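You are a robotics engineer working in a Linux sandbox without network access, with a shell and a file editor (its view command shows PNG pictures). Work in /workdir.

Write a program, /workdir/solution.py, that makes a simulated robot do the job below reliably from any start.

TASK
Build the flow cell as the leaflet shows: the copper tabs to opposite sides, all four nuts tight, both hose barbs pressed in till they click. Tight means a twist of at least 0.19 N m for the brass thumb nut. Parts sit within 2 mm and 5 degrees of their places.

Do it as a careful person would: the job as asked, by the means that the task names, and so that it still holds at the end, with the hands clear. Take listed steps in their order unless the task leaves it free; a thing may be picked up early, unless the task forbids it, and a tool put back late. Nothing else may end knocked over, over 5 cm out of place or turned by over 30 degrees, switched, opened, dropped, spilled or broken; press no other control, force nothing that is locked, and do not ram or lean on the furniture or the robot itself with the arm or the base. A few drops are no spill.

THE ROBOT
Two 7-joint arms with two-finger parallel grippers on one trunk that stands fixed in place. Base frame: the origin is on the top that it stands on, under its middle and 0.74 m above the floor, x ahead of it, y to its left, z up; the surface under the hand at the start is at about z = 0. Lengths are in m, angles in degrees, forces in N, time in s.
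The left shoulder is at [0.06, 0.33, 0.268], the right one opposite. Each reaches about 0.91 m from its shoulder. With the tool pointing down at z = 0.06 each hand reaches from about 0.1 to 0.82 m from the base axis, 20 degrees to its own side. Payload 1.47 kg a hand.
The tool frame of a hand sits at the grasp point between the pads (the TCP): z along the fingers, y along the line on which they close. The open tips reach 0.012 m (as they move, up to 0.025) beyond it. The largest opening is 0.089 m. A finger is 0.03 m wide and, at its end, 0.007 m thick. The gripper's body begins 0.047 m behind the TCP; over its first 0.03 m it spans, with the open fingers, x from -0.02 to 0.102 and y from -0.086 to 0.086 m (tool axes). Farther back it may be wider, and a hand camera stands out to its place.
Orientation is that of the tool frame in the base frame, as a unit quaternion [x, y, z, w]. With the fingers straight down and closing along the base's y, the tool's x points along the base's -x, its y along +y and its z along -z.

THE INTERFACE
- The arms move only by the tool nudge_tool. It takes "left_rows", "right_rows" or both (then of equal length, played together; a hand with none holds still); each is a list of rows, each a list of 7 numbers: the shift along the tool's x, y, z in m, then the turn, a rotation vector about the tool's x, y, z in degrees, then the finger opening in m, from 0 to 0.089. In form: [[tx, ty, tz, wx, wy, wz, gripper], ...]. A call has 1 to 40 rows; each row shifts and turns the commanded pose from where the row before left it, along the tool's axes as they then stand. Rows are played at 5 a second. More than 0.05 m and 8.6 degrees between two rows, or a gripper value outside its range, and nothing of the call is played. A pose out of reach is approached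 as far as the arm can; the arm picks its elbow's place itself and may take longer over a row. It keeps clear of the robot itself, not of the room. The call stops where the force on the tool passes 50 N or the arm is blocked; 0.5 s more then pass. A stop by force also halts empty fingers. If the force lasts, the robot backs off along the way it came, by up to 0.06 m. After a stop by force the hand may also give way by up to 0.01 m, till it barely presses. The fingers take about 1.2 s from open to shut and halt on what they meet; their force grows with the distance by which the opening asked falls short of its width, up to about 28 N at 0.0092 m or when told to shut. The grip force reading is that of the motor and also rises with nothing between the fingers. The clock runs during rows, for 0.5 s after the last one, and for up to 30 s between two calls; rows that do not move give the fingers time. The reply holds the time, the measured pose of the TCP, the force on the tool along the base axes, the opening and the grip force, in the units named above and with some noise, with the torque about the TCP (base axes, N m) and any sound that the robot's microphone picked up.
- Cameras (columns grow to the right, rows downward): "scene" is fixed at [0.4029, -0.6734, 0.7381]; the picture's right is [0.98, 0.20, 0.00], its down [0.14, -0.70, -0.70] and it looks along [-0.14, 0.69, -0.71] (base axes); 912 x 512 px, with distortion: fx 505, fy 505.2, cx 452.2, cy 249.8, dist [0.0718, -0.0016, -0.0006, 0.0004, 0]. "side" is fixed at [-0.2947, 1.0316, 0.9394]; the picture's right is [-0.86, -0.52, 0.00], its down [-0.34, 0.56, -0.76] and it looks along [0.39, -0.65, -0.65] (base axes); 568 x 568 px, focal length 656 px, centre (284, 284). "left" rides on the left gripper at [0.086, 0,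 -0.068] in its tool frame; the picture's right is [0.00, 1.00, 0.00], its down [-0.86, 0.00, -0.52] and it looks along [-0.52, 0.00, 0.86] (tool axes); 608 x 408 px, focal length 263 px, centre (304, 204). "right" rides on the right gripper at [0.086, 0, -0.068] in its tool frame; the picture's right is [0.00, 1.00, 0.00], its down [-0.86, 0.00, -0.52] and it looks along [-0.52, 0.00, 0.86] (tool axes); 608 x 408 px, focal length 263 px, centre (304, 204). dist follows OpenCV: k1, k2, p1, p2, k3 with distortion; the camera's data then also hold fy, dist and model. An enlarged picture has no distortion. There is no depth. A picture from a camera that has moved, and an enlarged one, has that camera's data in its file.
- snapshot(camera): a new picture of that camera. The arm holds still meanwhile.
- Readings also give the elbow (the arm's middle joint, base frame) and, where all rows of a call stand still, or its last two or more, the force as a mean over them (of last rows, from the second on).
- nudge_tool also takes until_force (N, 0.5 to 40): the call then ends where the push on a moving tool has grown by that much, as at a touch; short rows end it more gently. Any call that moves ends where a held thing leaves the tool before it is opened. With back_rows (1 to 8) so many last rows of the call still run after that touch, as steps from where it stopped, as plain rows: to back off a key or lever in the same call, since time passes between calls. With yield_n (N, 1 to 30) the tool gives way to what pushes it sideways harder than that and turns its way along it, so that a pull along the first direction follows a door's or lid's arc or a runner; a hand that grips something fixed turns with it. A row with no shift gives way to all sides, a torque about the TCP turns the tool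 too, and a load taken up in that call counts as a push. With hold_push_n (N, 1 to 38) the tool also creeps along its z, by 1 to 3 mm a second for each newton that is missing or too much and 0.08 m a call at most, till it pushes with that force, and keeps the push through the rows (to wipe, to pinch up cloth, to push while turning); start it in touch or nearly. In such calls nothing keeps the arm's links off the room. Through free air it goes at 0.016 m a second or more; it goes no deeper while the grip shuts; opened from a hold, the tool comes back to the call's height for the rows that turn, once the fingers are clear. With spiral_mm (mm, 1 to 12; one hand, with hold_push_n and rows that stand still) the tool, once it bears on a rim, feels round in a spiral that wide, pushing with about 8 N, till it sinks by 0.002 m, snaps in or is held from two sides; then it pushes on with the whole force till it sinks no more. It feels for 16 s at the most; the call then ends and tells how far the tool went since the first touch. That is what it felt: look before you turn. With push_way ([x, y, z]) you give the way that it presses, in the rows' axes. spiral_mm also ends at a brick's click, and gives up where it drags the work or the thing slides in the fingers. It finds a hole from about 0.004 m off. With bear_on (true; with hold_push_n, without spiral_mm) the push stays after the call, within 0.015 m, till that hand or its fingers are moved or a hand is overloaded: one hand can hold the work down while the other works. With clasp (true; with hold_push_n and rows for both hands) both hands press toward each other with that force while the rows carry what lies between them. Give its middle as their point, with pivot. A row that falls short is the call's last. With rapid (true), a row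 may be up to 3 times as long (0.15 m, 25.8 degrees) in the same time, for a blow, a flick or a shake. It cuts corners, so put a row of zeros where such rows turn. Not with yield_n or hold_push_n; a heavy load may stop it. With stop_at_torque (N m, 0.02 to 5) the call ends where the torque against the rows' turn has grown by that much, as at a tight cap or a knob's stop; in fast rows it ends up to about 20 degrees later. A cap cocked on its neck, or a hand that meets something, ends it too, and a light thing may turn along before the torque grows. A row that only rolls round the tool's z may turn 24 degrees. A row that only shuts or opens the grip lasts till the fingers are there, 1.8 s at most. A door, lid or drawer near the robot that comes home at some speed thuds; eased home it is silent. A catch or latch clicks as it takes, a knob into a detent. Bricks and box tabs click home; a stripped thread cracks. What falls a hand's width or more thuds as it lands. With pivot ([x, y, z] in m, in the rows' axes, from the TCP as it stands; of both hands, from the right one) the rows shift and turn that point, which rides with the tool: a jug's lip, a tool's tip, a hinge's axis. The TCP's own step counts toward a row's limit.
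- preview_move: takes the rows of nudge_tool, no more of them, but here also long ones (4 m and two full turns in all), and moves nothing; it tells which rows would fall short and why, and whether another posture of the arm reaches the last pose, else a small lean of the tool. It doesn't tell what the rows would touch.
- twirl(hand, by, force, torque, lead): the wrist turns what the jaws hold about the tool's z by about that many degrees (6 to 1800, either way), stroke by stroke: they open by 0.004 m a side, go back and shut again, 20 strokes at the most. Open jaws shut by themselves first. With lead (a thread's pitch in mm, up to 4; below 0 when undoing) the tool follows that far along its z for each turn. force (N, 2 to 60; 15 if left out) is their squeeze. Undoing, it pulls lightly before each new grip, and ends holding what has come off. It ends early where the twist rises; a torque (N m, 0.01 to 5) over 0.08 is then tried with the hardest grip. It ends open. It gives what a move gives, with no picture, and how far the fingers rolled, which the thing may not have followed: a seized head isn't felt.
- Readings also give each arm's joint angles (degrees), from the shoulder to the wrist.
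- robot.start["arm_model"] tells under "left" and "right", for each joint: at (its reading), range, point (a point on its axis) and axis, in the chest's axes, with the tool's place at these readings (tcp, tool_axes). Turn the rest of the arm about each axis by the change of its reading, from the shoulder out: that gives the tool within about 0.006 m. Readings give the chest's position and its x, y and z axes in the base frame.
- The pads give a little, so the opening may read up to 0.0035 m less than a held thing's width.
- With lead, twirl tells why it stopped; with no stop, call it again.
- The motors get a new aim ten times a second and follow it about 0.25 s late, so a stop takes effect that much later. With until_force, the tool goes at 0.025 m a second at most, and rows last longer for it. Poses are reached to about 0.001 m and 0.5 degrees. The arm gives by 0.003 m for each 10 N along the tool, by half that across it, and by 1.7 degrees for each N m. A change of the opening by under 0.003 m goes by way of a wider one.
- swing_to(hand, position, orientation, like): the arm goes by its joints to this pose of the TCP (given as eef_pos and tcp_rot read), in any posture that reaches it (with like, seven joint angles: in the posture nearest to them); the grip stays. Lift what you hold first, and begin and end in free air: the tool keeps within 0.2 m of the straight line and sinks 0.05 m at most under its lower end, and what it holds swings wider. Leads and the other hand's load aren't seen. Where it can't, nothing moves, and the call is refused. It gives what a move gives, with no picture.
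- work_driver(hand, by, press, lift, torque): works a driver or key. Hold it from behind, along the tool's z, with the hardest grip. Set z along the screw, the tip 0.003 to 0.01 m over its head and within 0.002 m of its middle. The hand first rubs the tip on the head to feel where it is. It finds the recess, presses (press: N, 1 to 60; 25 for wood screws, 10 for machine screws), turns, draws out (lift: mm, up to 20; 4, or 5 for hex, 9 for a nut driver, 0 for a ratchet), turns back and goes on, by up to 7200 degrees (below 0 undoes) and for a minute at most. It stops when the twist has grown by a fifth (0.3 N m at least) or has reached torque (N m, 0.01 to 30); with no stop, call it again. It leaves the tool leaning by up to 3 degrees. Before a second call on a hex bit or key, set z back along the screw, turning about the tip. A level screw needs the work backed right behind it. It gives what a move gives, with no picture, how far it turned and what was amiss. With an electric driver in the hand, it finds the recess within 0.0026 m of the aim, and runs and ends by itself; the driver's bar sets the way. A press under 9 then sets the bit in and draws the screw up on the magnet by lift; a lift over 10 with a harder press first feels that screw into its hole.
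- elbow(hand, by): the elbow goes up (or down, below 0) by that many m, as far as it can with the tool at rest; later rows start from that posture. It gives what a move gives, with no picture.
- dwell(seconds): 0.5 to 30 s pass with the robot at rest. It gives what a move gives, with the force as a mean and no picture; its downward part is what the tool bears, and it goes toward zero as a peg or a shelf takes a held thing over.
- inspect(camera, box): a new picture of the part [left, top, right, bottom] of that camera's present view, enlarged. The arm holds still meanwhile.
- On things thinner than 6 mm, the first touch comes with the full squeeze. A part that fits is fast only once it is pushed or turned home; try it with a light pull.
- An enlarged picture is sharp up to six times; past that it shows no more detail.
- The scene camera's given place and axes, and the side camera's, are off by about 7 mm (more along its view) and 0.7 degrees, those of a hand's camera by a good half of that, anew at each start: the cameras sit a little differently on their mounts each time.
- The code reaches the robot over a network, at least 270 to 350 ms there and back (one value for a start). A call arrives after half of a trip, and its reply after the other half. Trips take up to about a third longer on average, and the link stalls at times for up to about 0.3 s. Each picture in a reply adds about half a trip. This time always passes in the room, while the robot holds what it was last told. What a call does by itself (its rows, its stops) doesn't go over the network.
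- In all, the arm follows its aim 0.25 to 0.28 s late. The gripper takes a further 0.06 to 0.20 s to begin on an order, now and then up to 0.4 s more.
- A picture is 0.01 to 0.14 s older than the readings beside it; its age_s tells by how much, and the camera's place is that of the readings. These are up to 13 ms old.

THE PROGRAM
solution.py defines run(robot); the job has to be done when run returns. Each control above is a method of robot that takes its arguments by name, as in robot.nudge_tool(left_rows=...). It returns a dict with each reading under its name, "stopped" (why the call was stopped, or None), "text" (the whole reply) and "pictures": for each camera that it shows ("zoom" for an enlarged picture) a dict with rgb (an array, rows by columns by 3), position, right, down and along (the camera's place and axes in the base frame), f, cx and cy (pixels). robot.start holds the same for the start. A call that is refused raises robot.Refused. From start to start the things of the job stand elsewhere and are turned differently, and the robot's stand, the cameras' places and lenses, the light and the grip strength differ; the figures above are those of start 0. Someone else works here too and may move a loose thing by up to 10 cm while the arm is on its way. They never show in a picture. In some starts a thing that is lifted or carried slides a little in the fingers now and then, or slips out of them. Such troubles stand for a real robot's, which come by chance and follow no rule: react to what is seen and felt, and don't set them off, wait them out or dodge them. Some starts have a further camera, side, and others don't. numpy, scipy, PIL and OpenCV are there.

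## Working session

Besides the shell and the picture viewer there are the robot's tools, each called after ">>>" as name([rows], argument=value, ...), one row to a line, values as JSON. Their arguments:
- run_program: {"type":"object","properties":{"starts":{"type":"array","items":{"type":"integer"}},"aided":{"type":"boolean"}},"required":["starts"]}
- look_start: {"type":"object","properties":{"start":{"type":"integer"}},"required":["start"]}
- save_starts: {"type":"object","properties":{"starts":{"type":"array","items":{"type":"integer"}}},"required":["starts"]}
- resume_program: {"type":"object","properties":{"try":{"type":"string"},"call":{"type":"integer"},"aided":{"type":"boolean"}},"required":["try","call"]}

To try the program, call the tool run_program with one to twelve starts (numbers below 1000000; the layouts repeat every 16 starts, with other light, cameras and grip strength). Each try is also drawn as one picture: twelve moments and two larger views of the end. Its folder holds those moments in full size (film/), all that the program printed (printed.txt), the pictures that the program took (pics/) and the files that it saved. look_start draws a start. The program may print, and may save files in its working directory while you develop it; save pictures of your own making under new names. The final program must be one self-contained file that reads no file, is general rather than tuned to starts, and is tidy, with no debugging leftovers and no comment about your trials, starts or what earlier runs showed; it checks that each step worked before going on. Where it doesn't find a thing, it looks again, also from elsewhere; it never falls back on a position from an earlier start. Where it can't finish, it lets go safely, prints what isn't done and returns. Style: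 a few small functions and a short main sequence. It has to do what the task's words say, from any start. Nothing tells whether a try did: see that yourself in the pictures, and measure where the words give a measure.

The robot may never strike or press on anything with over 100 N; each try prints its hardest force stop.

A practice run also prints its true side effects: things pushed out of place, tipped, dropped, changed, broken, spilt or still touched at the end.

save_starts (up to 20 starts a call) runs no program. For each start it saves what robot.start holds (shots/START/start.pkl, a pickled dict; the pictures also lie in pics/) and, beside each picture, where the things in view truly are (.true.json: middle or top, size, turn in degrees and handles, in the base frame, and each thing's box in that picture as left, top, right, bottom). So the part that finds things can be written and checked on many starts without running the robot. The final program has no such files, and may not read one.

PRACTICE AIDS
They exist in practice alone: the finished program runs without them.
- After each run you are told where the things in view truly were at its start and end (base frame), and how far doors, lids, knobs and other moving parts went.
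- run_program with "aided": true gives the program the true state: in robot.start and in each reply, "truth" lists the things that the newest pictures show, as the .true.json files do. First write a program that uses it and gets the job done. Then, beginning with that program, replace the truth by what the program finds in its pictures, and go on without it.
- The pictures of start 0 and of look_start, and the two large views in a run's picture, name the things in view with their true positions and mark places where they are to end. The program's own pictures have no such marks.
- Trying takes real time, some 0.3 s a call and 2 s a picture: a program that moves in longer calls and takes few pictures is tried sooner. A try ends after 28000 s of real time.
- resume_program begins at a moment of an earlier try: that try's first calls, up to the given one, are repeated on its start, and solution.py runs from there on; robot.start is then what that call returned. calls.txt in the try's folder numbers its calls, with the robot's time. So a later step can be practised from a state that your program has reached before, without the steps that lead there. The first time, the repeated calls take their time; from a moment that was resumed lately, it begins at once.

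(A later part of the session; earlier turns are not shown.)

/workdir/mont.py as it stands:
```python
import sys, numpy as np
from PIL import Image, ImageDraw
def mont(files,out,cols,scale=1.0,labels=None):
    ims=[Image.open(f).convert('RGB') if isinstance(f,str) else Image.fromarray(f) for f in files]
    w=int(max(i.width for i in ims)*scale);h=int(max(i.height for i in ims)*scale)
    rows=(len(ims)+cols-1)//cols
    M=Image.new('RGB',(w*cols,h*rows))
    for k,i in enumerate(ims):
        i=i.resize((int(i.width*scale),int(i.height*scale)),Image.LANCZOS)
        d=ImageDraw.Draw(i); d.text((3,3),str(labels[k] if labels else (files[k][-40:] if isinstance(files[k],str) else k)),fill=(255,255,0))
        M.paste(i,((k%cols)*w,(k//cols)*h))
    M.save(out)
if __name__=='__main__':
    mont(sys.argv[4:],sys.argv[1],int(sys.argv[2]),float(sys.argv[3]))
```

```bash
cd /workdir && cat dbg.py x1.py nt.py S.sh L.sh K.py dev.py; ls; ls runs | tail -20
```

```text
import time as _time, pickle as _pickle, base64 as _b64
np.set_printoptions(precision=1,suppress=True,linewidth=220)
_S={'n':0,'t':0,'k':0}
def _f(x):
    if isinstance(x,Pose): return '(%.1f %.1f %.1f y%.1f t%.1f)'%(*(x.p*1e3),x.yaw,x.tilt)
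    if isinstance(x,(float,np.floating)): return '%.3f'%x
    if isinstance(x,(list,tuple)): return '['+' '.join(map(_f,x))+']'
    return str(x)
def note(*a):
    with open('log.txt','a') as f: f.write('%d %.0fs '%(_S['n'],_S['t'])+' '.join(map(_f,a))+'\n')
def sketch(tag,view,things,covers=()):
    im=view.rgb.copy()
    for kind,pose in things:
        for u,v in view.project(pose.out(visible_edges(kind,pose,view,covers)[0]))+.5: im[int(v),int(u)]=(0,255,0)
    _S['k']+=1;cv2.imwrite('k%03d_%d_%s.jpg'%(_S['k'],_S['n'],tag.replace(' ','')),im[...,::-1])
def _plain(x):
    if isinstance(x,View): return ('V',cv2.imencode('.png',x.rgb)[1],_plain(x.told),_plain(x.lens.error),x.lens.tint,x.f,x.centre,_plain(x.fingers))
    if isinstance(x,Pose): return ('P',x.p,x.R)
    if isinstance(x,(list,tuple)): return [_plain(y) for y in x]
    return x
def dump(tag,**kw):
    _pickle.dump({k:_plain(v) for k,v in kw.items()},open('d%04d_%s.pkl'%(_S['n'],tag.replace(' ','')),'wb'))
def keep(name,state):
    _pickle.dump(state,open('state_%d_%s.pkl'%(_S['n'],name),'wb'))
class Logged:
    def __init__(s,r): s._r=r;s.start=r.start;s.Refused=r.Refused
    def __getattr__(s,name):
        def call(**kw):
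            _S['n']+=1
            with open('clock.txt','a') as f: f.write('%d %s %.2f %.2f %.2f\n'%(_S['n'],name,_S['t'],_time.time(),_time.process_time()))
            try: r=getattr(s._r,name)(**kw)
            except s._r.Refused as e: note('  REFUSED',name,str(e)[:300]);raise
            _S['t']=r.get('time',_S['t'])
            if r.get('truth') and name in('snapshot','inspect'):
                import json
                with open('truth.txt','a') as f: f.write(json.dumps([_S['n'],r['truth']])+'\n')
            if name in('snapshot','inspect','preview_move'): return r
            h=kw.get('hand') or ('left' if 'left_rows' in kw else 'right' if 'right_rows' in kw else _S.get('h','left'));_S['h']=h
            opts={k:v for k,v in kw.items() if k not in('left_rows','right_rows','hand','position','orientation','like')}
            extra={k:(str(v).replace('the force on the tool changed by as much as was asked','FORCE').split('; the commanded')[0] if k=='stopped' else v) for k,v in r.items() if not k.startswith(('left_','right_','chest')) and k not in('text','truth','pictures','time') and 'allow' not in k and v is not None}
            note('   ',h[0],name[:5],len(kw.get(h+'_rows',())),opts or '',Pose(r[h+'_eef_pos'],Rotation.from_quat(r[h+'_tcp_rot']).as_matrix()),'F',np.array(r[h+'_ft_force']),'w%.1f/%.0f'%(r[h+'_gripper_width']*1e3,r[h+'_gripper_force']),'J',np.round(r[h+'_joint angles']).astype(int).tolist() if name=='swing_to' or len(kw.get(h+'_rows',()))>4 else '',extra or '',r['text'][-500:] if name=='twirl' and 0 else '')
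            return r
        return call

def fixstart(robot):
    """After a resume robot.start is only a reply: add what the true start holds."""
    st=dict(robot.start);robot.start=st
    for h in('left','right'):
        r=robot._r.snapshot(camera=h);st['pictures']=dict(st.get('pictures') or {},**r['pictures'])
    if 'left_eef_pos' not in st: st.update({k:v for k,v in robot._r.dwell(seconds=.5).items() if k!='pictures'});_S['n']+=1
    st.setdefault('arm_model',{h:dict(point=[[.06,y,0]],range=[[-175.0, 175.0], [-116.0, 118.0], [-175.0, 175.0], [-3.0, 181.0], [-175.0, 175.0], [-95.0, 178.0], [-175.0, 175.0]]) for h,y in(('left',.33),('right',-.33))});_S['n']+=2
_rng=np.random.default_rng(int(_time.time()*1000)%2**31)
_P={'collector':.25,'graphite':.25,'gasket':.3,'membrane':.3,'insulator':.25,'end plate':.3,'washer':.3,'nut':.35,'barb':.6}
_enter,_take=enter,take
def enter(bench,seat,entry):
    thing,hand=bench.load,bench.busy
    if not hasattr(thing,'tested'):
        thing.tested=_rng.random()<_P[thing.kind]
        if thing.tested:
            lift(bench)
            route=bench.way(hand,tool_for(bench,seat,.112));route=route[:_rng.integers(1,len(route)+1)]
            if not hand.hindrance(*route[::4],route[-1]):
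                rows=hand.rows(route+[route[-1]],.045)[:40];hand.grip=bench.grip.width+.02
                for row,_ in rows[-4:]: row[6]=hand.grip
                hand.call('nudge_tool',rows[-1][1],**{hand.name+'_rows':[r for r,_ in rows]})
                thing.force=_rng.random()<.3
                raise Trouble('TEST drop')
    return _enter(bench,seat,entry)
def take(bench,thing,target=None):
    if getattr(thing,'force',False) and thing.cloud[:,2].min()<.004 and bench.base.gap(thing.middle)>.004:
        thing.force=False;drag(bench,thing);raise Trouble('TEST drag')
    return _take(bench,thing,target)
def tighten(bench): note('tighten skipped')
# S.sh DIR FROM TO : only the decisions
awk -v a=$2 -v b=$3 '$1>=a && $1<=b' runs/$1/log.txt | grep -E "^[0-9]+ [0-9]+s (====|measured|plan|early|TROUBLE|set down|drag|entry|rubbed|seated|reseated|excess|followed|preview|${4:-xxx})" | sed -E 's/ [0-9]+s / /; s/putting in the [a-z]+ (plate )?//; s/\.[0-9]( |\))/\1/g; s/ would fall short: row [0-9, ]*//' | cut -c1-${W:-200}
# L.sh DIR FROM TO [regex to drop] : compact log between two call numbers
awk -v a=$2 -v b=$3 '$1>=a && $1<=b' $1/log.txt | grep -v -E "${4:-^$}" | grep -v -E "^[0-9]+ [0-9]+s twirl " | sed -E "s/^([0-9]+) [0-9]+s +/\1 /; s/'stopped': 'stopped in row ([0-9]+)[^,]*FORCE'.*/STOP\1/; s/the twist at the wrist rose to the torque asked for/TWIST/; s/'by': 1500, 'lead': 1, 'force': 15, //; s/'until_force': /uf/; s/ would fall short: row [0-9, ]*//; s/ \(1 is at the shoulder\)//; s/ J +(\{|$)/ \1/; s/  +/ /g" | cut -c1-${W:-170}
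# K.py DIR cols scale n1 n2 a-b ... : montage of sketches by call number
import sys,glob,os
from mont import mont
d,cols,scale,*ns=sys.argv[1:];fs=[]
for n in ns:
    a,b=(n.split('-')*2)[:2]
    fs+=[f for f in sorted(glob.glob(f'runs/{d}/k*.jpg')) if int(a)<=int(os.path.basename(f).split('_')[1])<=int(b)]
mont(fs,'v/a.png',int(cols),float(scale))
import glob,json,os
for _f in sorted(glob.glob('/workdir/src/[a-f]_*.py')): exec(compile(open(_f).read(),_f,'exec'))
from ortho import load
from mont import mont
np.set_printoptions(precision=2,suppress=True,linewidth=200)
def draw(view,things,covers=(),scale=1,crop=None):
    im=cv2.resize(view.rgb,None,fx=scale,fy=scale,interpolation=cv2.INTER_CUBIC)
    for kind,pose in things:
        e=visible_edges(kind,pose,view,covers)
        for u,v in (view.project(pose.out(e[0]))+.5)*scale: im[int(v),int(u)]=(0,255,0)
    if crop: h,w=im.shape[:2]; im=im[h//2-crop:h//2+crop,w//2-crop:w//2+crop]
    return im
def show(p): return '%s yaw %.2f tilt %.2f'%(p.p*1000,p.yaw,p.tilt)
import pickle
def views_of(s):
    d=glob.glob(f'/workdir/runs/02[01]_start{s}/survey.pkl')[0];lens={'left':Lens(),'right':Lens()};out=[]
    for name,yaw,y,rgb,p,R,f,c,hp,hR,w in pickle.load(open(d,'rb')):
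        v=View(dict(right=R[:,0],down=R[:,1],along=R[:,2],position=p,f=f,cx=c[0]+.5,cy=c[1]+.5,rgb=rgb),lens[name],[(Pose(hp,hR),fingers(w))])
        v.name,v.yaw,v.y=name,yaw,y;out.append(v)
    return out
def tinted(s):
    vs=views_of(s)
    for name in('left','right'):
        own=[v for v in vs if v.name==name]
        own[0].lens.tint=np.median(np.concatenate([v.bench_samples() for v in own]),0)[:2]
    return vs
K={'curre':'collector','graph':'graphite','gaske':'gasket','membr':'membrane','insul':'insulator','end p':'end plate','sprin':'washer','brass':'nut'}
def _rich(x):
    if isinstance(x,tuple) and x[0]=='P': return Pose(x[1],x[2])
    if isinstance(x,tuple) and x[0]=='V':
        _,png,told,err,tint,f,c,fing=x;told=_rich(told);l=Lens();l.error=_rich(err);l.tint=tint;R=told.R
        return View(dict(right=R[:,0],down=R[:,1],along=R[:,2],position=told.p,f=f,cx=c[0]+.5,cy=c[1]+.5,rgb=cv2.imdecode(png,-1)),l,_rich(fing))
    if isinstance(x,list): return [_rich(y) for y in x]
    return x
def undump(f): return {k:_rich(v) for k,v in pickle.load(open(f,'rb')).items()}
def note(*a): pass
def sketch(*a): pass
def dump(*a,**k): pass
import re
_st=pickle.load(open('/workdir/shots/0/start.pkl','rb'))
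_c=_st['pictures']['left'];MOUNT=Pose(_st['left_eef_pos'],Rotation.from_quat(_st['left_tcp_rot']).as_matrix()).inverse()@View(_c,Lens()).told
def survey_of(d,k=0):
    """views of the k-th survey in a run"""
    walls=sorted({int(l.split()[0]) for l in open(d+'/log.txt') if ' wall ' in l})
    calls={int(l.split()[0]):l.split()[-1] for l in open(d+'/calls.txt') if l.split()[0].isdigit()}
    pics=[f for f in sorted(glob.glob(d+'/pics/*.png'),key=lambda f:int(os.path.basename(f).split('_')[0])) if '/000_' not in f]
    shots=[n for n in sorted(calls) if calls[n] in('snapshot','inspect')]
    assert len(shots)==len(pics),(len(shots),len(pics))
    end=walls[k];mine=[(n,f) for n,f in zip(shots,pics) if n<=end][-14:]
    while any('zoom' in f for n,f in mine): mine=mine[1:]
    lens={'left':Lens(),'right':Lens()};out=[]
    for n,f in mine:
        name='left' if 'left' in f else 'right';v=View(load(f),lens[name]);v.name=name;v.n=n
        v.fingers=[(v.told@MOUNT.inverse(),fingers(OPEN))];out.append(v)
    for name in lens:
        lens[name].tint=np.median(np.concatenate([v.bench_samples() for v in out if v.name==name]),0)[:2]
    return out
def flat(views,grid):
    a=b=0
    for v in views: w=v.trust(grid)[...,None]**3;a=a+w*sample(v.rgb,v.project(grid));b=b+w
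    return (a/(b+1e-9)).astype('u1')[::-1,::-1]
K.py
L.sh
S.sh
ba0.py
build.py
dbg.py
dev.py
ed.py
exp1.py
exp2.py
exp3.py
exp4.py
kin.py
kin0.py
lg.sh
lib0.py
mock.py
mont.py
nt.py
ortho.py
p1.py
pics
runs
short.sh
shots
smoke.py
smoke.sh
solution.py
src
src_v1
src_v2
src_v3
start0
t.py
t10.py
t11.py
t12.py
t13.py
t14.py
t15.py
t16.py
t2.py
t3.py
t4.py
t5.py
t6.py
t7.py
t8.py
t9.py
t9b.py
truth.py
v
x1.py
025_start24
025_start25
025_start26
025_start28
025_start29
025_start30
025_start31
025_start4
026_start32
026_start33
026_start34
026_start35
026_start36
026_start37
026_start38
026_start40
026_start41
026_start44
026_start45
026_start47
```

```bash
cd /workdir && tail -40 runs/026_start44/printed.txt | cut -c1-250; W=260 sh L.sh runs/026_start44 0 99999 | tail -70
```

```text
putting in the nut: TEST drop
putting in the nut: TEST drag
putting in the barb: TEST drop
putting in the barb: it has to be gripped anew
putting in the barb: it has to be gripped anew
putting in the barb: it has to be gripped anew
putting in the barb: it is not where it seemed to be
putting in the barb: it is not where it seemed to be
Traceback (most recent call last):
  File "solution.py", line 1609, in run
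    put_in(bench, BARBS)
    ~~~~~~^^^^^^^^^^^^^^
  File "solution.py", line 1597, in put_in
    persist(bench, f'putting in the {part[0]}', install, *part)
    ~~~~~~~^^^^^^^^^^^^^^^^^^^^^^^^^^^^^^^^^^^^^^^^^^^^^^^^^^^^
  File "solution.py", line 1475, in persist
    return step(bench, *arguments)
  File "solution.py", line 1509, in install
    thing = pick(bench, kind)
  File "solution.py", line 1500, in pick
    list_parts(bench, survey(bench))
                      ~~~~~~^^^^^^^
  File "solution.py", line 1046, in survey
    chart(bench, views)
    ~~~~~^^^^^^^^^^^^^^
  File "solution.py", line 1052, in chart
    heights, top = bulky(views, WHOLE_BENCH)[::4, ::4], overlay(views, WHOLE_BENCH, 'bench') > .6
                   ~~~~~^^^^^^^^^^^^^^^^^^^^
  File "solution.py", line 562, in bulky
    floor = cv2.blur(overlay(views, grid, 'bench', 'rack', 'end plate', 'gasket', 'collector', 'membrane'), (3, 3)) > .45
            ~~~~~~~~^^^^^^^^^^^^^^^^^^^^^^^^^^^^^^^^^^^^^^^^^^^^^^^^^^^^^^^^^^^^^^^^^^^^^^^^^^^^^^^^^^^^^^^^^^^^^^^
cv2.error: OpenCV(4.12.0) :-1: error: (-5:Bad argument) in function 'blur'
> Overload resolution failed:
>  - src is not a numpy array, neither a scalar
>  - Expected Ptr<cv::UMat> for argument 'src'

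1341 preview left hand(row 1: the arm would meet the other arm; short by 0.074 m and 0.0 degrees; another posture of the arm reaches the last pose)
1342 l nudge 9 (170.5 -47.7 44.9 y-119.8 t29.9) F [-0.5 0. 0.6] w89.0/0 J [59 23 25 122 -29 66 -17] {'left hand out of reach, approached as far as the arm can': 'row 1 (row 1: the arm would meet the other arm; short by 0.034 m and 0.0 degrees)'} 
1343 preview left hand(row 1: the arm would meet the other arm; short by 0.073 m and 0.0 degrees; another posture of the arm reaches the last pose)
1344 l nudge 9 (170.5 -47.7 44.9 y-119.8 t29.9) F [ 0. -0.5 -0.1] w89.0/0 J [59 23 25 122 -29 66 -17] {'left hand out of reach, approached as far as the arm can': 'row 1 (row 1: the arm would meet the other arm; short by 0.036 m and 0.0 degrees)'} 
1345 preview left hand(row 1: the arm would meet the other arm; short by 0.073 m and 0.0 degrees; another posture of the arm reaches the last pose)
1346 preview left hand(row 1: the arm would meet the other arm; short by 0.063 m and 0.0 degrees; another posture of the arm reaches the last pose)
1347 l nudge 9 (170.5 -47.7 44.9 y-119.8 t29.9) F [-0.5 -0.8 0.9] w89.0/0 J [59 23 25 122 -29 66 -17] {'left hand out of reach, approached as far as the arm can': 'row 1 (row 1: the arm would meet the other arm; short by 0.032 m and 0.0 degrees)'} 
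1348 preview left hand(row 1: the arm would meet the other arm; short by 0.063 m and 0.0 degrees; another posture of the arm reaches the last pose)
1349 l nudge 9 (170.5 -47.7 44.9 y-119.8 t29.9) F [0.3 0.2 0.8] w89.0/0 J [59 23 25 122 -29 66 -17] {'left hand out of reach, approached as far as the arm can': 'row 1 (row 1: the arm would meet the other arm; short by 0.034 m and 0.0 degrees)'} 
1350 preview left hand(row 1: the arm would meet the other arm; short by 0.063 m and 0.0 degrees; another posture of the arm reaches the last pose)
1351 preview left hand(row 1: the arm would meet the other arm; short by 0.033 m and 0.0 degrees; another posture of the arm reaches the last pose)
1352 l nudge 9 (170.5 -47.7 44.9 y-119.8 t29.9) F [0.1 0.2 0.2] w89.0/0 J [59 23 25 122 -29 66 -17] {'left hand out of reach, approached as far as the arm can': 'row 1 (row 1: the arm would meet the other arm; short by 0.032 m and 0.0 degrees)'} 
1353 preview left hand(row 1: the arm would meet the other arm; short by 0.034 m and 0.0 degrees; another posture of the arm reaches the last pose)
1354 l nudge 9 (170.5 -47.7 44.9 y-119.8 t29.9) F [-0.1 0.5 0.1] w89.0/0 J [59 23 25 122 -29 66 -17] {'left hand out of reach, approached as far as the arm can': 'row 1 (row 1: the arm would meet the other arm; short by 0.034 m and 0.0 degrees)'} 
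1355 preview left hand(row 1: the arm would meet the other arm; short by 0.034 m and 0.0 degrees; another posture of the arm reaches the last pose)
1356 preview left hand(row 1: the arm would meet the other arm; short by 0.021 m and 0.0 degrees; another posture of the arm reaches the last pose)
1357 l nudge 9 (170.5 -47.7 44.9 y-119.8 t29.9) F [ 0.7 -0.1 -1.1] w89.0/0 J [59 23 25 122 -29 66 -17] {'left hand out of reach, approached as far as the arm can': 'row 1 (row 1: the arm would meet the other arm; short by 0.035 m and 0.0 degrees)'} 
1358 preview left hand(row 1: the arm would meet the other arm; short by 0.02 m and 0.0 degrees; another posture of the arm reaches the last pose)
1359 l nudge 9 (170.5 -47.7 44.9 y-119.8 t29.9) F [-0.6 0.1 0. ] w89.0/0 J [59 23 25 122 -29 66 -17] {'left hand out of reach, approached as far as the arm can': 'row 1 (row 1: the arm would meet the other arm; short by 0.033 m and 0.0 degrees)'} 
1360 preview left hand(row 1: the arm would meet the other arm; short by 0.021 m and 0.0 degrees; another posture of the arm reaches the last pose)
1361 preview left hand(row 1: the arm would meet the other arm; short by 0.015 m and 0.0 degrees; another posture of the arm reaches the last pose)
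1362 l nudge 9 (170.5 -47.7 44.9 y-119.8 t29.9) F [-0.8 -0.6 0.2] w89.0/0 J [59 23 25 122 -29 66 -17] {'left hand out of reach, approached as far as the arm can': 'row 1 (row 1: the arm would meet the other arm; short by 0.033 m and 0.0 degrees)'} 
1363 preview left hand(row 1: the arm would meet the other arm; short by 0.014 m and 0.0 degrees; another posture of the arm reaches the last pose)
1364 l nudge 9 (170.5 -47.7 44.9 y-119.8 t29.9) F [-0.6 0.2 1.1] w89.0/0 J [59 23 25 122 -29 66 -17] {'left hand out of reach, approached as far as the arm can': 'row 1 (row 1: the arm would meet the other arm; short by 0.034 m and 0.0 degrees)'} 
1365 preview left hand(row 1: the arm would meet the other arm; short by 0.014 m and 0.0 degrees; another posture of the arm reaches the last pose)
1366 preview left hand(row 1: the arm would meet the other arm; short by 0.02 m and 0.0 degrees; another posture of the arm reaches the last pose)
1367 l nudge 9 (170.5 -47.7 44.9 y-119.8 t29.9) F [-0.4 -0.1 -0.6] w89.0/0 J [59 23 25 122 -29 66 -17] {'left hand out of reach, approached as far as the arm can': 'row 1 (row 1: the arm would meet the other arm; short by 0.033 m and 0.0 degrees)'} 
1368 preview left hand(row 1: the arm would meet the other arm; short by 0.02 m and 0.0 degrees; another posture of the arm reaches the last pose)
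1369 l nudge 9 (170.5 -47.7 44.9 y-119.8 t29.9) F [-0.2 0.4 0.2] w89.0/0 J [59 23 25 122 -29 66 -17] {'left hand out of reach, approached as far as the arm can': 'row 1 (row 1: the arm would meet the other arm; short by 0.034 m and 0.0 degrees)'} 
1370 preview left hand(row 1: the arm would meet the other arm; short by 0.02 m and 0.0 degrees; another posture of the arm reaches the last pose)
1371 preview left hand(row 1: the arm would meet the other arm; short by 0.02 m and 0.0 degrees; another posture of the arm reaches the last pose)
1372 l nudge 9 (170.5 -47.7 44.9 y-119.8 t29.9) F [-0.4 0.1 -0.6] w89.0/0 J [59 23 25 122 -29 66 -17] {'left hand out of reach, approached as far as the arm can': 'row 1 (row 1: the arm would meet the other arm; short by 0.034 m and 0.0 degrees)'} 
1373 preview left hand(row 1: the arm would meet the other arm; short by 0.021 m and 0.0 degrees; another posture of the arm reaches the last pose)
1374 l nudge 9 (170.5 -47.7 44.9 y-119.8 t29.9) F [0.1 0. 0.4] w89.0/0 J [59 23 25 122 -29 66 -17] {'left hand out of reach, approached as far as the arm can': 'row 1 (row 1: the arm would meet the other arm; short by 0.035 m and 0.0 degrees)'} 
1375 preview left hand(row 1: the arm would meet the other arm; short by 0.02 m and 0.0 degrees; another posture of the arm reaches the last pose)
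1376 preview left hand(row 1: the arm would meet the other arm; short by 0.02 m and 0.0 degrees; another posture of the arm reaches the last pose)
1377 l nudge 9 (170.5 -47.7 44.9 y-119.8 t29.9) F [-0.1 -0.2 0.1] w89.0/0 J [59 23 25 122 -29 66 -17] {'left hand out of reach, approached as far as the arm can': 'row 1 (row 1: the arm would meet the other arm; short by 0.036 m and 0.0 degrees)'} 
1378 preview left hand(row 1: the arm would meet the other arm; short by 0.02 m and 0.0 degrees; another posture of the arm reaches the last pose)
1379 l nudge 9 (170.5 -47.7 44.9 y-119.8 t29.9) F [ 0.3 -1. 0.4] w89.0/0 J [59 23 25 122 -29 66 -17] {'left hand out of reach, approached as far as the arm can': 'row 1 (row 1: the arm would meet the other arm; short by 0.035 m and 0.0 degrees)'} 
1380 preview left hand(row 1: the arm would meet the other arm; short by 0.018 m and 0.0 degrees; another posture of the arm reaches the last pose)
1381 preview left hand(row 1: the arm would meet the other arm; short by 0.01 m and 0.0 degrees; another posture of the arm reaches the last pose)
1382 l nudge 9 (170.5 -47.7 44.9 y-119.8 t29.9) F [ 0.1 -0.2 0.1] w89.0/0 J [59 23 25 122 -29 66 -17] {'left hand out of reach, approached as far as the arm can': 'row 1 (row 1: the arm would meet the other arm; short by 0.032 m and 0.0 degrees)'} 
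1383 preview left hand(row 1: the arm would meet the other arm; short by 0.012 m and 0.0 degrees; another posture of the arm reaches the last pose)
1384 l nudge 9 (170.5 -47.7 44.9 y-119.8 t29.9) F [ 0.4 -0.5 0.8] w89.0/0 J [59 23 25 122 -29 66 -17] {'left hand out of reach, approached as far as the arm can': 'row 1 (row 1: the arm would meet the other arm; short by 0.035 m and 0.0 degrees)'} 
1385 preview left hand(row 1: the arm would meet the other arm; short by 0.011 m and 0.0 degrees; another posture of the arm reaches the last pose)
1386 preview left hand(row 1: the arm would meet the other arm; short by 0.011 m and 0.0 degrees; another posture of the arm reaches the last pose)
1387 l nudge 9 (170.5 -47.7 44.9 y-119.8 t29.9) F [ 0.6 0. -0.1] w89.0/0 J [59 23 25 122 -29 66 -17] {'left hand out of reach, approached as far as the arm can': 'row 1 (row 1: the arm would meet the other arm; short by 0.033 m and 0.0 degrees)'} 
1388 preview left hand(row 1: the arm would meet the other arm; short by 0.011 m and 0.0 degrees; another posture of the arm reaches the last pose)
1389 l nudge 9 (170.5 -47.7 44.9 y-119.8 t29.9) F [-0.7 -0.6 0. ] w89.0/0 J [59 23 25 122 -29 66 -17] {'left hand out of reach, approached as far as the arm can': 'row 1 (row 1: the arm would meet the other arm; short by 0.034 m and 0.0 degrees)'} 
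1390 preview left hand(row 1: the arm would meet the other arm; short by 0.011 m and 0.0 degrees; another posture of the arm reaches the last pose)
1391 preview left hand(row 1: the arm would meet the other arm; short by 0.011 m and 0.0 degrees; another posture of the arm reaches the last pose)
1392 l nudge 9 (170.5 -47.7 44.9 y-119.8 t29.9) F [ 0.2 0.7 -0.7] w89.0/0 J [59 23 25 122 -29 66 -17] {'left hand out of reach, approached as far as the arm can': 'row 1 (row 1: the arm would meet the other arm; short by 0.032 m and 0.0 degrees)'} 
1393 preview left hand(row 1: the arm would meet the other arm; short by 0.012 m and 0.0 degrees; another posture of the arm reaches the last pose)
1394 l nudge 9 (170.5 -47.7 44.9 y-119.8 t29.9) F [ 0.1 -0.9 -0.2] w89.0/0 J [59 23 25 122 -29 66 -17] {'left hand out of reach, approached as far as the arm can': 'row 1 (row 1: the arm would meet the other arm; short by 0.033 m and 0.0 degrees)'} 
1395 preview left hand(row 1: the arm would meet the other arm; short by 0.012 m and 0.0 degrees; another posture of the arm reaches the last pose)
1396 preview left hand(row 1: the arm would meet the other arm; short by 0.012 m and 0.0 degrees; another posture of the arm reaches the last pose)
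1397 l nudge 9 (170.5 -47.7 44.9 y-119.8 t29.9) F [-0.6 0. 0.9] w89.0/0 J [59 23 25 122 -29 66 -17] {'left hand out of reach, approached as far as the arm can': 'row 1 (row 1: the arm would meet the other arm; short by 0.033 m and 0.0 degrees)'} 
1398 preview left hand(row 1: the arm would meet the other arm; short by 0.012 m and 0.0 degrees; another posture of the arm reaches the last pose)
1399 l nudge 9 (170.5 -47.7 44.9 y-119.8 t29.9) F [ 0.4 -0.2 -0.7] w89.0/0 J [59 23 25 122 -29 66 -17] {'left hand out of reach, approached as far as the arm can': 'row 1 (row 1: the arm would meet the other arm; short by 0.033 m and 0.0 degrees)'} 
1400 preview left hand(row 1: the arm would meet the other arm; short by 0.013 m and 0.0 degrees; another posture of the arm reaches the last pose)
1401 preview left hand(row 1: the arm would meet the other arm; short by 0.013 m and 0.0 degrees; another posture of the arm reaches the last pose)
1402 l nudge 9 (170.5 -47.7 44.9 y-119.8 t29.9) F [0.6 0.3 0.1] w89.0/0 J [59 23 25 122 -29 66 -17] {'left hand out of reach, approached as far as the arm can': 'row 1 (row 1: the arm would meet the other arm; short by 0.034 m and 0.0 degrees)'} 
1403 preview left hand(row 1: the arm would meet the other arm; short by 0.012 m and 0.0 degrees; another posture of the arm reaches the last pose)
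1404 l nudge 9 (170.5 -47.7 44.9 y-119.8 t29.9) F [-0.3 -0.1 -0.2] w89.0/0 J [59 23 25 122 -29 66 -17] {'left hand out of reach, approached as far as the arm can': 'row 1 (row 1: the arm would meet the other arm; short by 0.034 m and 0.0 degrees)'} 
1405 preview left hand(row 1: the arm would meet the other arm; short by 0.012 m and 0.0 degrees; another posture of the arm reaches the last pose)
1406 preview left hand(row 1: the arm would meet the other arm; short by 0.012 m and 0.0 degrees; another posture of the arm reaches the last pose)
1407 l nudge 9 (170.5 -47.7 44.9 y-119.8 t29.9) F [-1.3 -1. 0.9] w89.0/0 J [59 23 25 122 -29 66 -17] {'left hand out of reach, approached as far as the arm can': 'row 1 (row 1: the arm would meet the other arm; short by 0.034 m and 0.0 degrees)'} 
1408 preview left hand(row 1: the arm would meet the other arm; short by 0.012 m and 0.0 degrees; another posture of the arm reaches the last pose)
1409 l nudge 9 (170.5 -47.7 44.9 y-119.8 t29.9) F [-0.3 -1.2 0.2] w89.0/0 J [59 23 25 122 -29 66 -17] {'left hand out of reach, approached as far as the arm can': 'row 1 (row 1: the arm would meet the other arm; short by 0.034 m and 0.0 degrees)'} 
1410 preview left hand(row 1: the arm would meet the other arm; short by 0.012 m and 0.0 degrees; another posture of the arm reaches the last pose)
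```

```bash
cd /workdir && grep -n "would meet the other arm" runs/026_start44/log.txt | head -3 | cut -c1-200; n=$(grep "would meet the other arm" runs/026_start44/log.txt | head -1 | cut -d' ' -f1); W=260 sh L.sh runs/026_start44 $((n-22)) $((n+12)); grep -c "other arm" runs/026_*/log.txt runs/025_*/log.txt
```

```text
988:959 1777s preview left hand would fall short: row 10, 11, 12 (row 10: the arm would meet the other arm; short by 0.015 m and 15.0 degrees; another posture of the arm reaches the last pose)
994:965 1792s preview left hand would fall short: row 3, 4, 5 (row 3: the arm would meet the other arm; short by 0.082 m and 0.0 degrees; another posture of the arm reaches the last pose)
998:969 1796s preview left hand would fall short: row 3, 4, 5 (row 3: the arm would meet the other arm; short by 0.081 m and 0.0 degrees; another posture of the arm reaches the last pose)
937 l nudge 2 (380.6 -240.3 84.9 y149.8 t0.2) F [-0.7 -0.4 -1.3] w25.3/28 
938 l elbow 0 {'by': 0.2} (380.9 -240.2 85.4 y149.8 t0.2) F [ 1. 0.1 -1. ] w25.3/28 {'left hand out of reach, approached as far as the arm can': 'row 1'} 
940 l nudge 13 (343.2 33.2 145.4 y-140.0 t0.2) F [ 0.5 -0.6 0.7] w25.3/28 J [49 -5 -2 137 0 48 -93] 
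941 mark (310.2 -21.2 63.4 y90.4 t0.0) 0.943
941 cell nut (54.0 -33.7 111.7 y-20.4 t0.9) 0.889 world (343.5 33.1 111.7 y70.0 t0.9) moved 0.487
942 l nudge 3 {uf6} (343.1 32.2 134.6 y-139.6 t0.2) F [ 0.5 -0.9 -1. ] w25.3/28 
943 mark (310.1 -21.3 63.3 y90.4 t0.0) 0.942
943 cell nut (53.0 -33.3 100.9 y-19.9 t1.1) 0.865 world (343.0 31.9 100.9 y70.5 t1.1) moved 0.468
944 l nudge 2 (342.8 32.1 131.2 y-139.6 t0.2) F [-0.3 0. -0.9] w25.3/28 
945 l nudge 10 {uf8} (343.2 31.9 123.6 y-139.6 t0.2) F [ 0.3 -0.3 -0.4] w25.3/28 J [49 -2 -2 138 0 44 -93] 
945 entry (52.7 -33.4 89.9 y-19.9 t0.0)
946 l nudge 7 {uf5} (343.0 32.0 122.3 y-139.5 t0.2) F [ 0.2 -0.4 -0.5] w25.3/27 J [49 -2 -2 138 0 44 -93] {STOP5
946 seated (52.5 -33.0 88.6 y-19.8 t0.0) False
947 l nudge 2 (342.9 32.0 122.2 y-139.5 t0.2) F [-0.5 0.3 0.5] w32.5/0 
948 l nudge 4 (343.3 31.4 137.2 y-139.5 t0.2) F [ 0.6 -0.5 0.6] w32.5/0 
949 l nudge 2 (343.7 33.2 176.7 y-139.5 t0.2) F [ 0.8 -0.7 -0.1] w32.5/0 
950 mark (310.5 -21.4 63.5 y90.4 t0.0) 0.925
950 cell nut (52.5 -33.1 88.5 y-20.0 t0.0) 0.944 world (343.3 31.3 88.5 y70.4 t0.0) moved 0.129
950 excess -0.097
950 ==== nut (370.0 -180.0 0.0 y0.0 t0.0)
952 l nudge 10 (305.1 -235.1 156.5 y-140.1 t11.0) F [ 0. 0.3 -0.1] w88.6/0 J [66 35 6 79 -14 70 -64] 
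953 sighted nut [(370.0 -177.5 0.0 y0.0 t0.0) (352.5 -187.5 13.0 y0.0 t0.0)]
956 l nudge 13 (306.2 -124.0 157.6 y139.8 t10.8) F [ 1.1 -0.7 -0.2] w88.6/0 J [44 8 19 123 -11 40 -150] 
957 sighted nut [(367.5 -180.0 0.0 y0.0 t0.0) (422.5 -90.0 0.0 y0.0 t0.0)]
958 measured [[(373.0 -178.4 8.8 y-167.6 t60.5) 0.946 nut]]
958 excess inf
958 plan left 1.500 (3.1 0.8 35.4 y-165.0 t15.0) 0.026 True (341.6 -186.1 23.5 y32.4 t46.1)
959 preview left hand(row 10: the arm would meet the other arm; short by 0.015 m and 15.0 degrees; another posture of the arm reaches the last pose)
960 l nudge 8 (221.2 31.9 246.8 y139.8 t10.7) F [ 0.3 -0.1 0.1] w35.5/0 J [50 -36 12 148 4 57 -162] 
961 l swing 0 (215.4 28.1 248.3 y-160.6 t4.6) F [-0.1 -0.1 0.7] w35.5/0 J [66 -22 -4 135 0 72 -98] 
962 l swing 0 (209.8 25.3 248.1 y-99.7 t17.4) F [-0.4 -0.9 -0.3] w35.5/0 J [56 -31 -2 144 18 63 -54] 
963 l swing 0 (202.9 21.9 248.4 y-38.3 t31.1) F [ 0.4 0. -0.1] w35.5/0 J [65 -51 1 166 -2 35 25] 
964 l swing 0 (196.0 18.3 247.8 y32.4 t46.1) F [-0.5 -0.4 0.3] w35.5/0 J [82 -24 11 145 -43 73 136] 
965 preview left hand(row 3: the arm would meet the other arm; short by 0.082 m and 0.0 degrees; another posture of the arm reaches the last pose)
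966 l nudge 4 (196.1 18.2 247.9 y32.3 t46.0) F [-0.2 -0.5 0.9] w35.5/0 
967 l swing 0 (195.9 18.2 247.7 y32.6 t46.2) F [ 0.1 0.2 -0.2] w35.5/0 J [33 -42 53 148 -16 58 113] 
968 REFUSED swing_to it found no way there; nothing moved
969 preview left hand(row 3: the arm would meet the other arm; short by 0.081 m and 0.0 degrees; another posture of the arm reaches the last pose)
969 plan left 1.500 (3.1 -0.8 35.4 y165.0 t15.0) 0.026 True (341.2 -184.5 23.5 y-7.7 t46.1)
970 preview left hand(row 3: the arm would meet the other arm; short by 0.104 m and 11.0 degrees; another posture of the arm reaches the last pose)
971 l nudge 4 (195.8 18.2 247.9 y32.7 t46.0) F [ 0.1 -0.5 -0.7] w35.5/0 
runs/026_start32/log.txt:10
runs/026_start33/log.txt:0
runs/026_start34/log.txt:0
runs/026_start35/log.txt:2
runs/026_start36/log.txt:4
runs/026_start37/log.txt:0
runs/026_start38/log.txt:0
runs/026_start40/log.txt:0
runs/026_start41/log.txt:0
runs/026_start44/log.txt:207
runs/026_start45/log.txt:0
runs/026_start47/log.txt:0
runs/025_start17/log.txt:45
runs/025_start21/log.txt:0
runs/025_start22/log.txt:1
runs/025_start23/log.txt:0
runs/025_start24/log.txt:0
runs/025_start25/log.txt:1
runs/025_start26/log.txt:0
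runs/025_start28/log.txt:0
runs/025_start29/log.txt:0
runs/025_start30/log.txt:0
runs/025_start31/log.txt:0
runs/025_start4/log.txt:0
```

```bash
cd /workdir && n=$(grep "row 1: the arm would meet the other arm" runs/026_start44/log.txt | head -1 | cut -d' ' -f1); echo $n; W=230 sh L.sh runs/026_start44 $((n-30)) $((n+8)); grep -E "^[0-9]+ [0-9]+s +r (nudge|swing)" runs/026_start44/log.txt | tail -3 | cut -c1-220
```

```text
1217
1187 l nudge 2 (149.9 -37.6 33.1 y-60.0 t30.0) F [-0.2 0.2 2.1] w42.0/0 
1188 l nudge 4 (144.4 -39.8 44.6 y-59.9 t30.1) F [-0.6 0.1 0.9] w42.0/0 
1189 l nudge 2 (143.3 -39.6 82.9 y-59.9 t30.1) F [ 0.1 -0.5 0. ] w42.0/0 
1189 ==== barb (147.0 -38.3 5.2 y29.9 t59.8)
1191 l nudge 7 (202.9 -103.3 164.5 y-60.0 t10.8) F [ 0.1 -0.1 -1. ] w88.9/0 J [34 12 39 114 -6 67 16] 
1192 sighted barb [(169.9 -38.3 0.0 y0.0 t0.0) (277.4 -75.8 13.0 y0.0 t0.0) (304.9 -100.8 0.0 y0.0 t0.0)]
1195 l nudge 14 (247.7 -9.8 168.1 y20.2 t10.7) F [0. 0.2 0. ] w88.9/0 J [25 -10 30 137 19 57 64] 
1196 sighted barb [(172.4 -30.8 0.0 y0.0 t0.0) (4.9 -20.8 13.0 y0.0 t0.0) (4.9 44.2 0.0 y0.0 t0.0)]
1197 measured [[(161.6 -24.5 -7.0 y-67.4 t16.0) 0.530 barb]]
1199 l nudge 13 (158.4 51.0 169.2 y100.1 t10.7) F [ 0.1 0. -0.5] w88.9/0 J [27 -52 41 162 43 59 137] 
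1200 sighted barb [(150.2 -36.8 6.8 y122.2 t89.6) (179.0 -20.7 9.6 y112.4 t80.6)]
1201 measured [[(150.2 -36.3 7.1 y-148.9 t88.9) 0.700 barb]]
1201 plan left 5.040 (-22.7 -0.0 16.8 y0.0 t88.9) 0.014 False (165.0 -27.4 29.5 y-148.9 t0.0)
1203 l nudge 35 (165.5 -28.3 103.9 y-148.8 t0.2) F [-0.3 -0.4 -0.4] w23.3/0 J [52 -7 22 147 4 40 -78] 
1204 hover (150.2 -36.5 7.8 y-149.2 t88.8) 0.722
1205 l nudge 19 {uf4} (164.5 -28.7 33.7 y-148.8 t0.2) F [-0.6 -0.1 -0.5] w23.3/0 J [52 6 22 149 -5 26 -72] 
1206 l nudge 6 {uf4} (164.8 -27.4 29.7 y-149.1 t0.1) F [-0.6 -0.2 0.4] w23.3/0 J [51 6 21 149 -5 25 -72] 
1206 early 0.223
1207 l nudge 2 (164.8 -27.4 29.6 y-149.1 t0.1) F [ 0. -0.3 0.1] w14.4/27 
1207 TROUBLE putting in the barb it has to be gripped anew
1208 l nudge 2 (164.8 -27.4 29.6 y-149.1 t0.1) F [-0.2 1.5 -0.8] w14.4/27 
1209 l nudge 3 (164.8 -27.4 39.3 y-149.1 t0.1) F [-0.3 0. -0.3] w14.4/26 
1210 l nudge 2 (165.4 -27.6 70.1 y-149.1 t0.1) F [-0.2 0. -0.2] w14.4/27 
1210 set down inf (162.4 -30.0 28.4 y180.0 t50.0)
1210 set down inf (195.2 -38.8 28.4 y-30.0 t50.0)
1210 set down inf (171.2 -14.8 28.4 y120.0 t50.0)
1210 set down 1.808 (174.3 -40.0 29.6 y-120.0 t30.0)
1212 l nudge 9 (174.4 -40.0 69.1 y-120.3 t29.9) F [-0.1 -0.2 0.1] w14.4/26 J [58 19 26 123 -27 68 -19] 
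1213 l nudge 11 {uf4} (172.9 -41.7 30.4 y-119.8 t29.9) F [ 0.4 0.7 -0.7] w14.4/27 J [58 24 25 123 -30 64 -16] 
1214 l nudge 6 {uf4} (173.8 -41.4 30.2 y-119.8 t30.0) F [-0.1 0.2 0.3] w14.4/26 J [58 24 25 123 -30 64 -16] {STOP3
1215 l nudge 2 (173.6 -41.6 30.2 y-119.8 t29.9) F [ 0.3 -0.2 0.4] w20.8/0 
1216 l nudge 4 (170.5 -47.7 42.1 y-119.8 t29.9) F [-0.3 -1. 0.4] w20.8/0 
1217 l nudge 2 (170.5 -47.8 45.1 y-119.8 t29.9) F [-0.2 0.2 0. ] w20.8/0 {'left hand out of reach, approached as far as the arm can': 'row 1 (row 1: the arm would meet the other arm; short by 0.037 m and 0.0 degrees)'} 
1217 set down 2.073 (160.0 -41.5 29.6 y-90.0 t30.0)
1218 preview left hand(row 1: the arm would meet the other arm; short by 0.016 m and 0.0 degrees; another posture of the arm reaches the last pose)
1219 l nudge 9 (170.5 -47.7 45.0 y-119.8 t29.9) F [-0.3 -0.5 0.1] w20.8/0 J [59 23 25 122 -29 66 -17] {'left hand out of reach, approached as far as the arm can': 'row 1 (row 1: the arm would meet the other arm; short by 0.034 m a
1220 preview left hand(row 1: the arm would meet the other arm; short by 0.016 m and 0.0 degrees; another posture of the arm reaches the last pose)
1221 l nudge 9 (170.5 -47.7 45.0 y-119.8 t29.9) F [ 0.8 -0.4 0.1] w20.8/0 J [59 23 25 122 -29 66 -17] {'left hand out of reach, approached as far as the arm can': 'row 1 (row 1: the arm would meet the other arm; short by 0.034 m a
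1222 preview left hand(row 1: the arm would meet the other arm; short by 0.017 m and 0.0 degrees; another posture of the arm reaches the last pose)
1222 set down 2.395 (150.0 -75.8 29.6 y-150.0 t30.0)
1223 preview left hand(row 1: the arm would meet the other arm; short by 0.006 m and 0.0 degrees; another posture of the arm reaches the last pose)
1224 l nudge 9 (170.5 -47.7 45.0 y-119.8 t29.9) F [0.1 0.2 0.7] w20.8/0 J [59 23 25 122 -29 66 -17] {'left hand out of reach, approached as far as the arm can': 'row 1 (row 1: the arm would meet the other arm; short by 0.033 m and
1225 preview left hand(row 1: the arm would meet the other arm; short by 0.006 m and 0.0 degrees; another posture of the arm reaches the last pose)
1157 2167s     r nudge 4  (170.2 -12.6 41.5 y119.9 t29.9) F [ 0.2 -1.3  0. ] w20.9/0 J   
1158 2168s     r nudge 2  (169.5 -12.8 82.0 y119.8 t29.8) F [-0.1 -0.3  0.2] w20.9/0 J   
1160 2176s     r nudge 32  (195.3 -619.3 348.2 y-65.0 t0.0) F [ 0.4 -0.5  0.5] w20.9/0 J [-24 -36 -28 125 -16 88 18]  
```

```bash
cd /workdir && sh S.sh 026_start33 560 830 | grep -v excess | cut -c1-170
```

```text
563 ==== collector (335 567 13 y18 t0)
571 measured [[(334 569 14 y18 t0) 0.931 collector]]
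571 plan left 0.000 (0 0 20 y-0 t0) 0.052 True (334 569 34 y18 t0)
577 early 0.469
582 TROUBLE TEST drop
587 ==== collector (320 403 35 y-44 t0)
595 measured [[(318 442 7 y-62 t16) 0.903 collector]]
595 plan right 3.000 (2 0 24 y180 t30) 0.052 True (313 436 31 y126 t34)
603 early 5.029
603 TROUBLE the fingers meet something beside it
605 ==== collector (318 442 7 y-62 t16)
620 measured [[(318 441 7 y-62 t16) 0.947 collector]]
620 plan left 2.940 (20 0 23 y180 t15) 0.052 True (321 420 29 y122 t22)
626 early 3.907
626 TROUBLE the fingers meet something beside it
628 ==== collector (318 441 7 y-62 t16)
636 measured [[(318 442 7 y-62 t16) 0.956 collector]]
636 drag left (316 445 38 y27 t0) [-20.   34   0. ]
641 TROUBLE it had to be pulled free
643 ==== collector (308 459 7 y-62 t16)
651 measured [[(297 476 2 y-64 t0) 0.854 collector]]
651 plan left 0.000 (0 0 20 y180 t0) 0.052 True (297 476 22 y115 t0)
656 early 12.283
656 TROUBLE the fingers meet something beside it
658 ==== collector (297 476 2 y-64 t0)
666 measured [[(297 476 1 y-64 t0) 0.853 collector]]
666 plan left 0.000 (0 0 20 y-0 t0) 0.052 True (297 476 22 y-64 t0)
671 early 12.499
671 TROUBLE the fingers meet something beside it
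673 ==== collector (297 476 1 y-64 t0)
681 measured [[(297 476 1 y-64 t0) 0.886 collector]]
681 drag left (298 472 25 y-154 t0) [ 10 -38   0. ]
686 TROUBLE it had to be pulled free
688 ==== collector (302 457 1 y-64 t0)
696 measured [[(299 468 1 y-63 t0) 0.868 collector]]
696 plan left 0.000 (0 0 20 y180 t0) 0.052 True (299 468 21 y116 t0)
701 early 12.685
701 TROUBLE the fingers meet something beside it
703 ==== collector (299 468 1 y-63 t0)
711 measured [[(299 468 1 y-63 t0) 0.835 collector]]
711 plan left 0.000 (0 0 20 y-0 t0) 0.052 True (299 468 22 y-63 t0)
716 early 12.418
716 TROUBLE the fingers meet something beside it
718 ==== collector (299 468 1 y-63 t0)
726 measured [[(299 468 1 y-63 t0) 0.886 collector]]
726 drag left (301 465 25 y-153 t0) [ 20.  -34   0. ]
731 TROUBLE it slipped out of the fingers
733 ==== collector (309 451 1 y-63 t0)
741 measured [[(305 459 1 y-63 t0) 0.912 collector]]
741 plan left 0.000 (0 0 20 y180 t0) 0.052 True (305 459 22 y116 t0)
746 early 12.477
746 TROUBLE the fingers meet something beside it
748 ==== collector (305 459 1 y-63 t0)
756 measured [[(305 459 1 y-63 t0) 0.850 collector]]
756 plan left 0.000 (0 0 20 y-0 t0) 0.052 True (305 459 21 y-63 t0)
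761 early 12.540
761 TROUBLE the fingers meet something beside it
763 ==== collector (305 459 1 y-63 t0)
771 measured [[(305 459 2 y-63 t5) 0.876 collector]]
771 drag left (307 455 27 y-153 t0) [ 20.  -34   0. ]
776 TROUBLE it slipped out of the fingers
778 ==== collector (315 441 2 y-63 t5)
786 measured [[(311 449 2 y-63 t0) 0.897 collector]]
786 plan left 0.000 (0 0 20 y180 t0) 0.052 True (311 449 22 y116 t0)
791 early 12.209
791 TROUBLE the fingers meet something beside it
793 ==== collector (311 449 2 y-63 t0)
801 measured [[(311 449 1 y-63 t5) 0.864 collector]]
801 plan left 0.000 (0 0 20 y-0 t0) 0.052 True (309 448 22 y-63 t5)
806 early 9.280
806 TROUBLE the fingers meet something beside it
808 ==== collector (311 449 1 y-63 t5)
816 measured [[(311 449 1 y-63 t0) 0.894 collector]]
816 drag left (312 445 25 y-153 t0) [ 10 -38   0. ]
821 TROUBLE it had to be pulled free
```

```bash
cd /workdir && python3 K.py 026_start33 3 0.8 595 651-654 786 && ls runs/026_start33/pics | sed -n '150,175p' | tr '\n' ' '
```

```text
274_zoom.png 276_zoom.json 276_zoom.png 285_zoom.json 285_zoom.png 288_left.json 288_left.png 289_zoom.json 289_zoom.png 292_left.json 292_left.png 293_zoom.json 293_zoom.png 296_zoom.json 296_zoom.png 313_left.json 313_left.png 314_zoom.json 314_zoom.png 318_left.json 318_left.png 319_zoom.json 319_zoom.png 322_zoom.json 322_zoom.png 331_zoom.json 
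```

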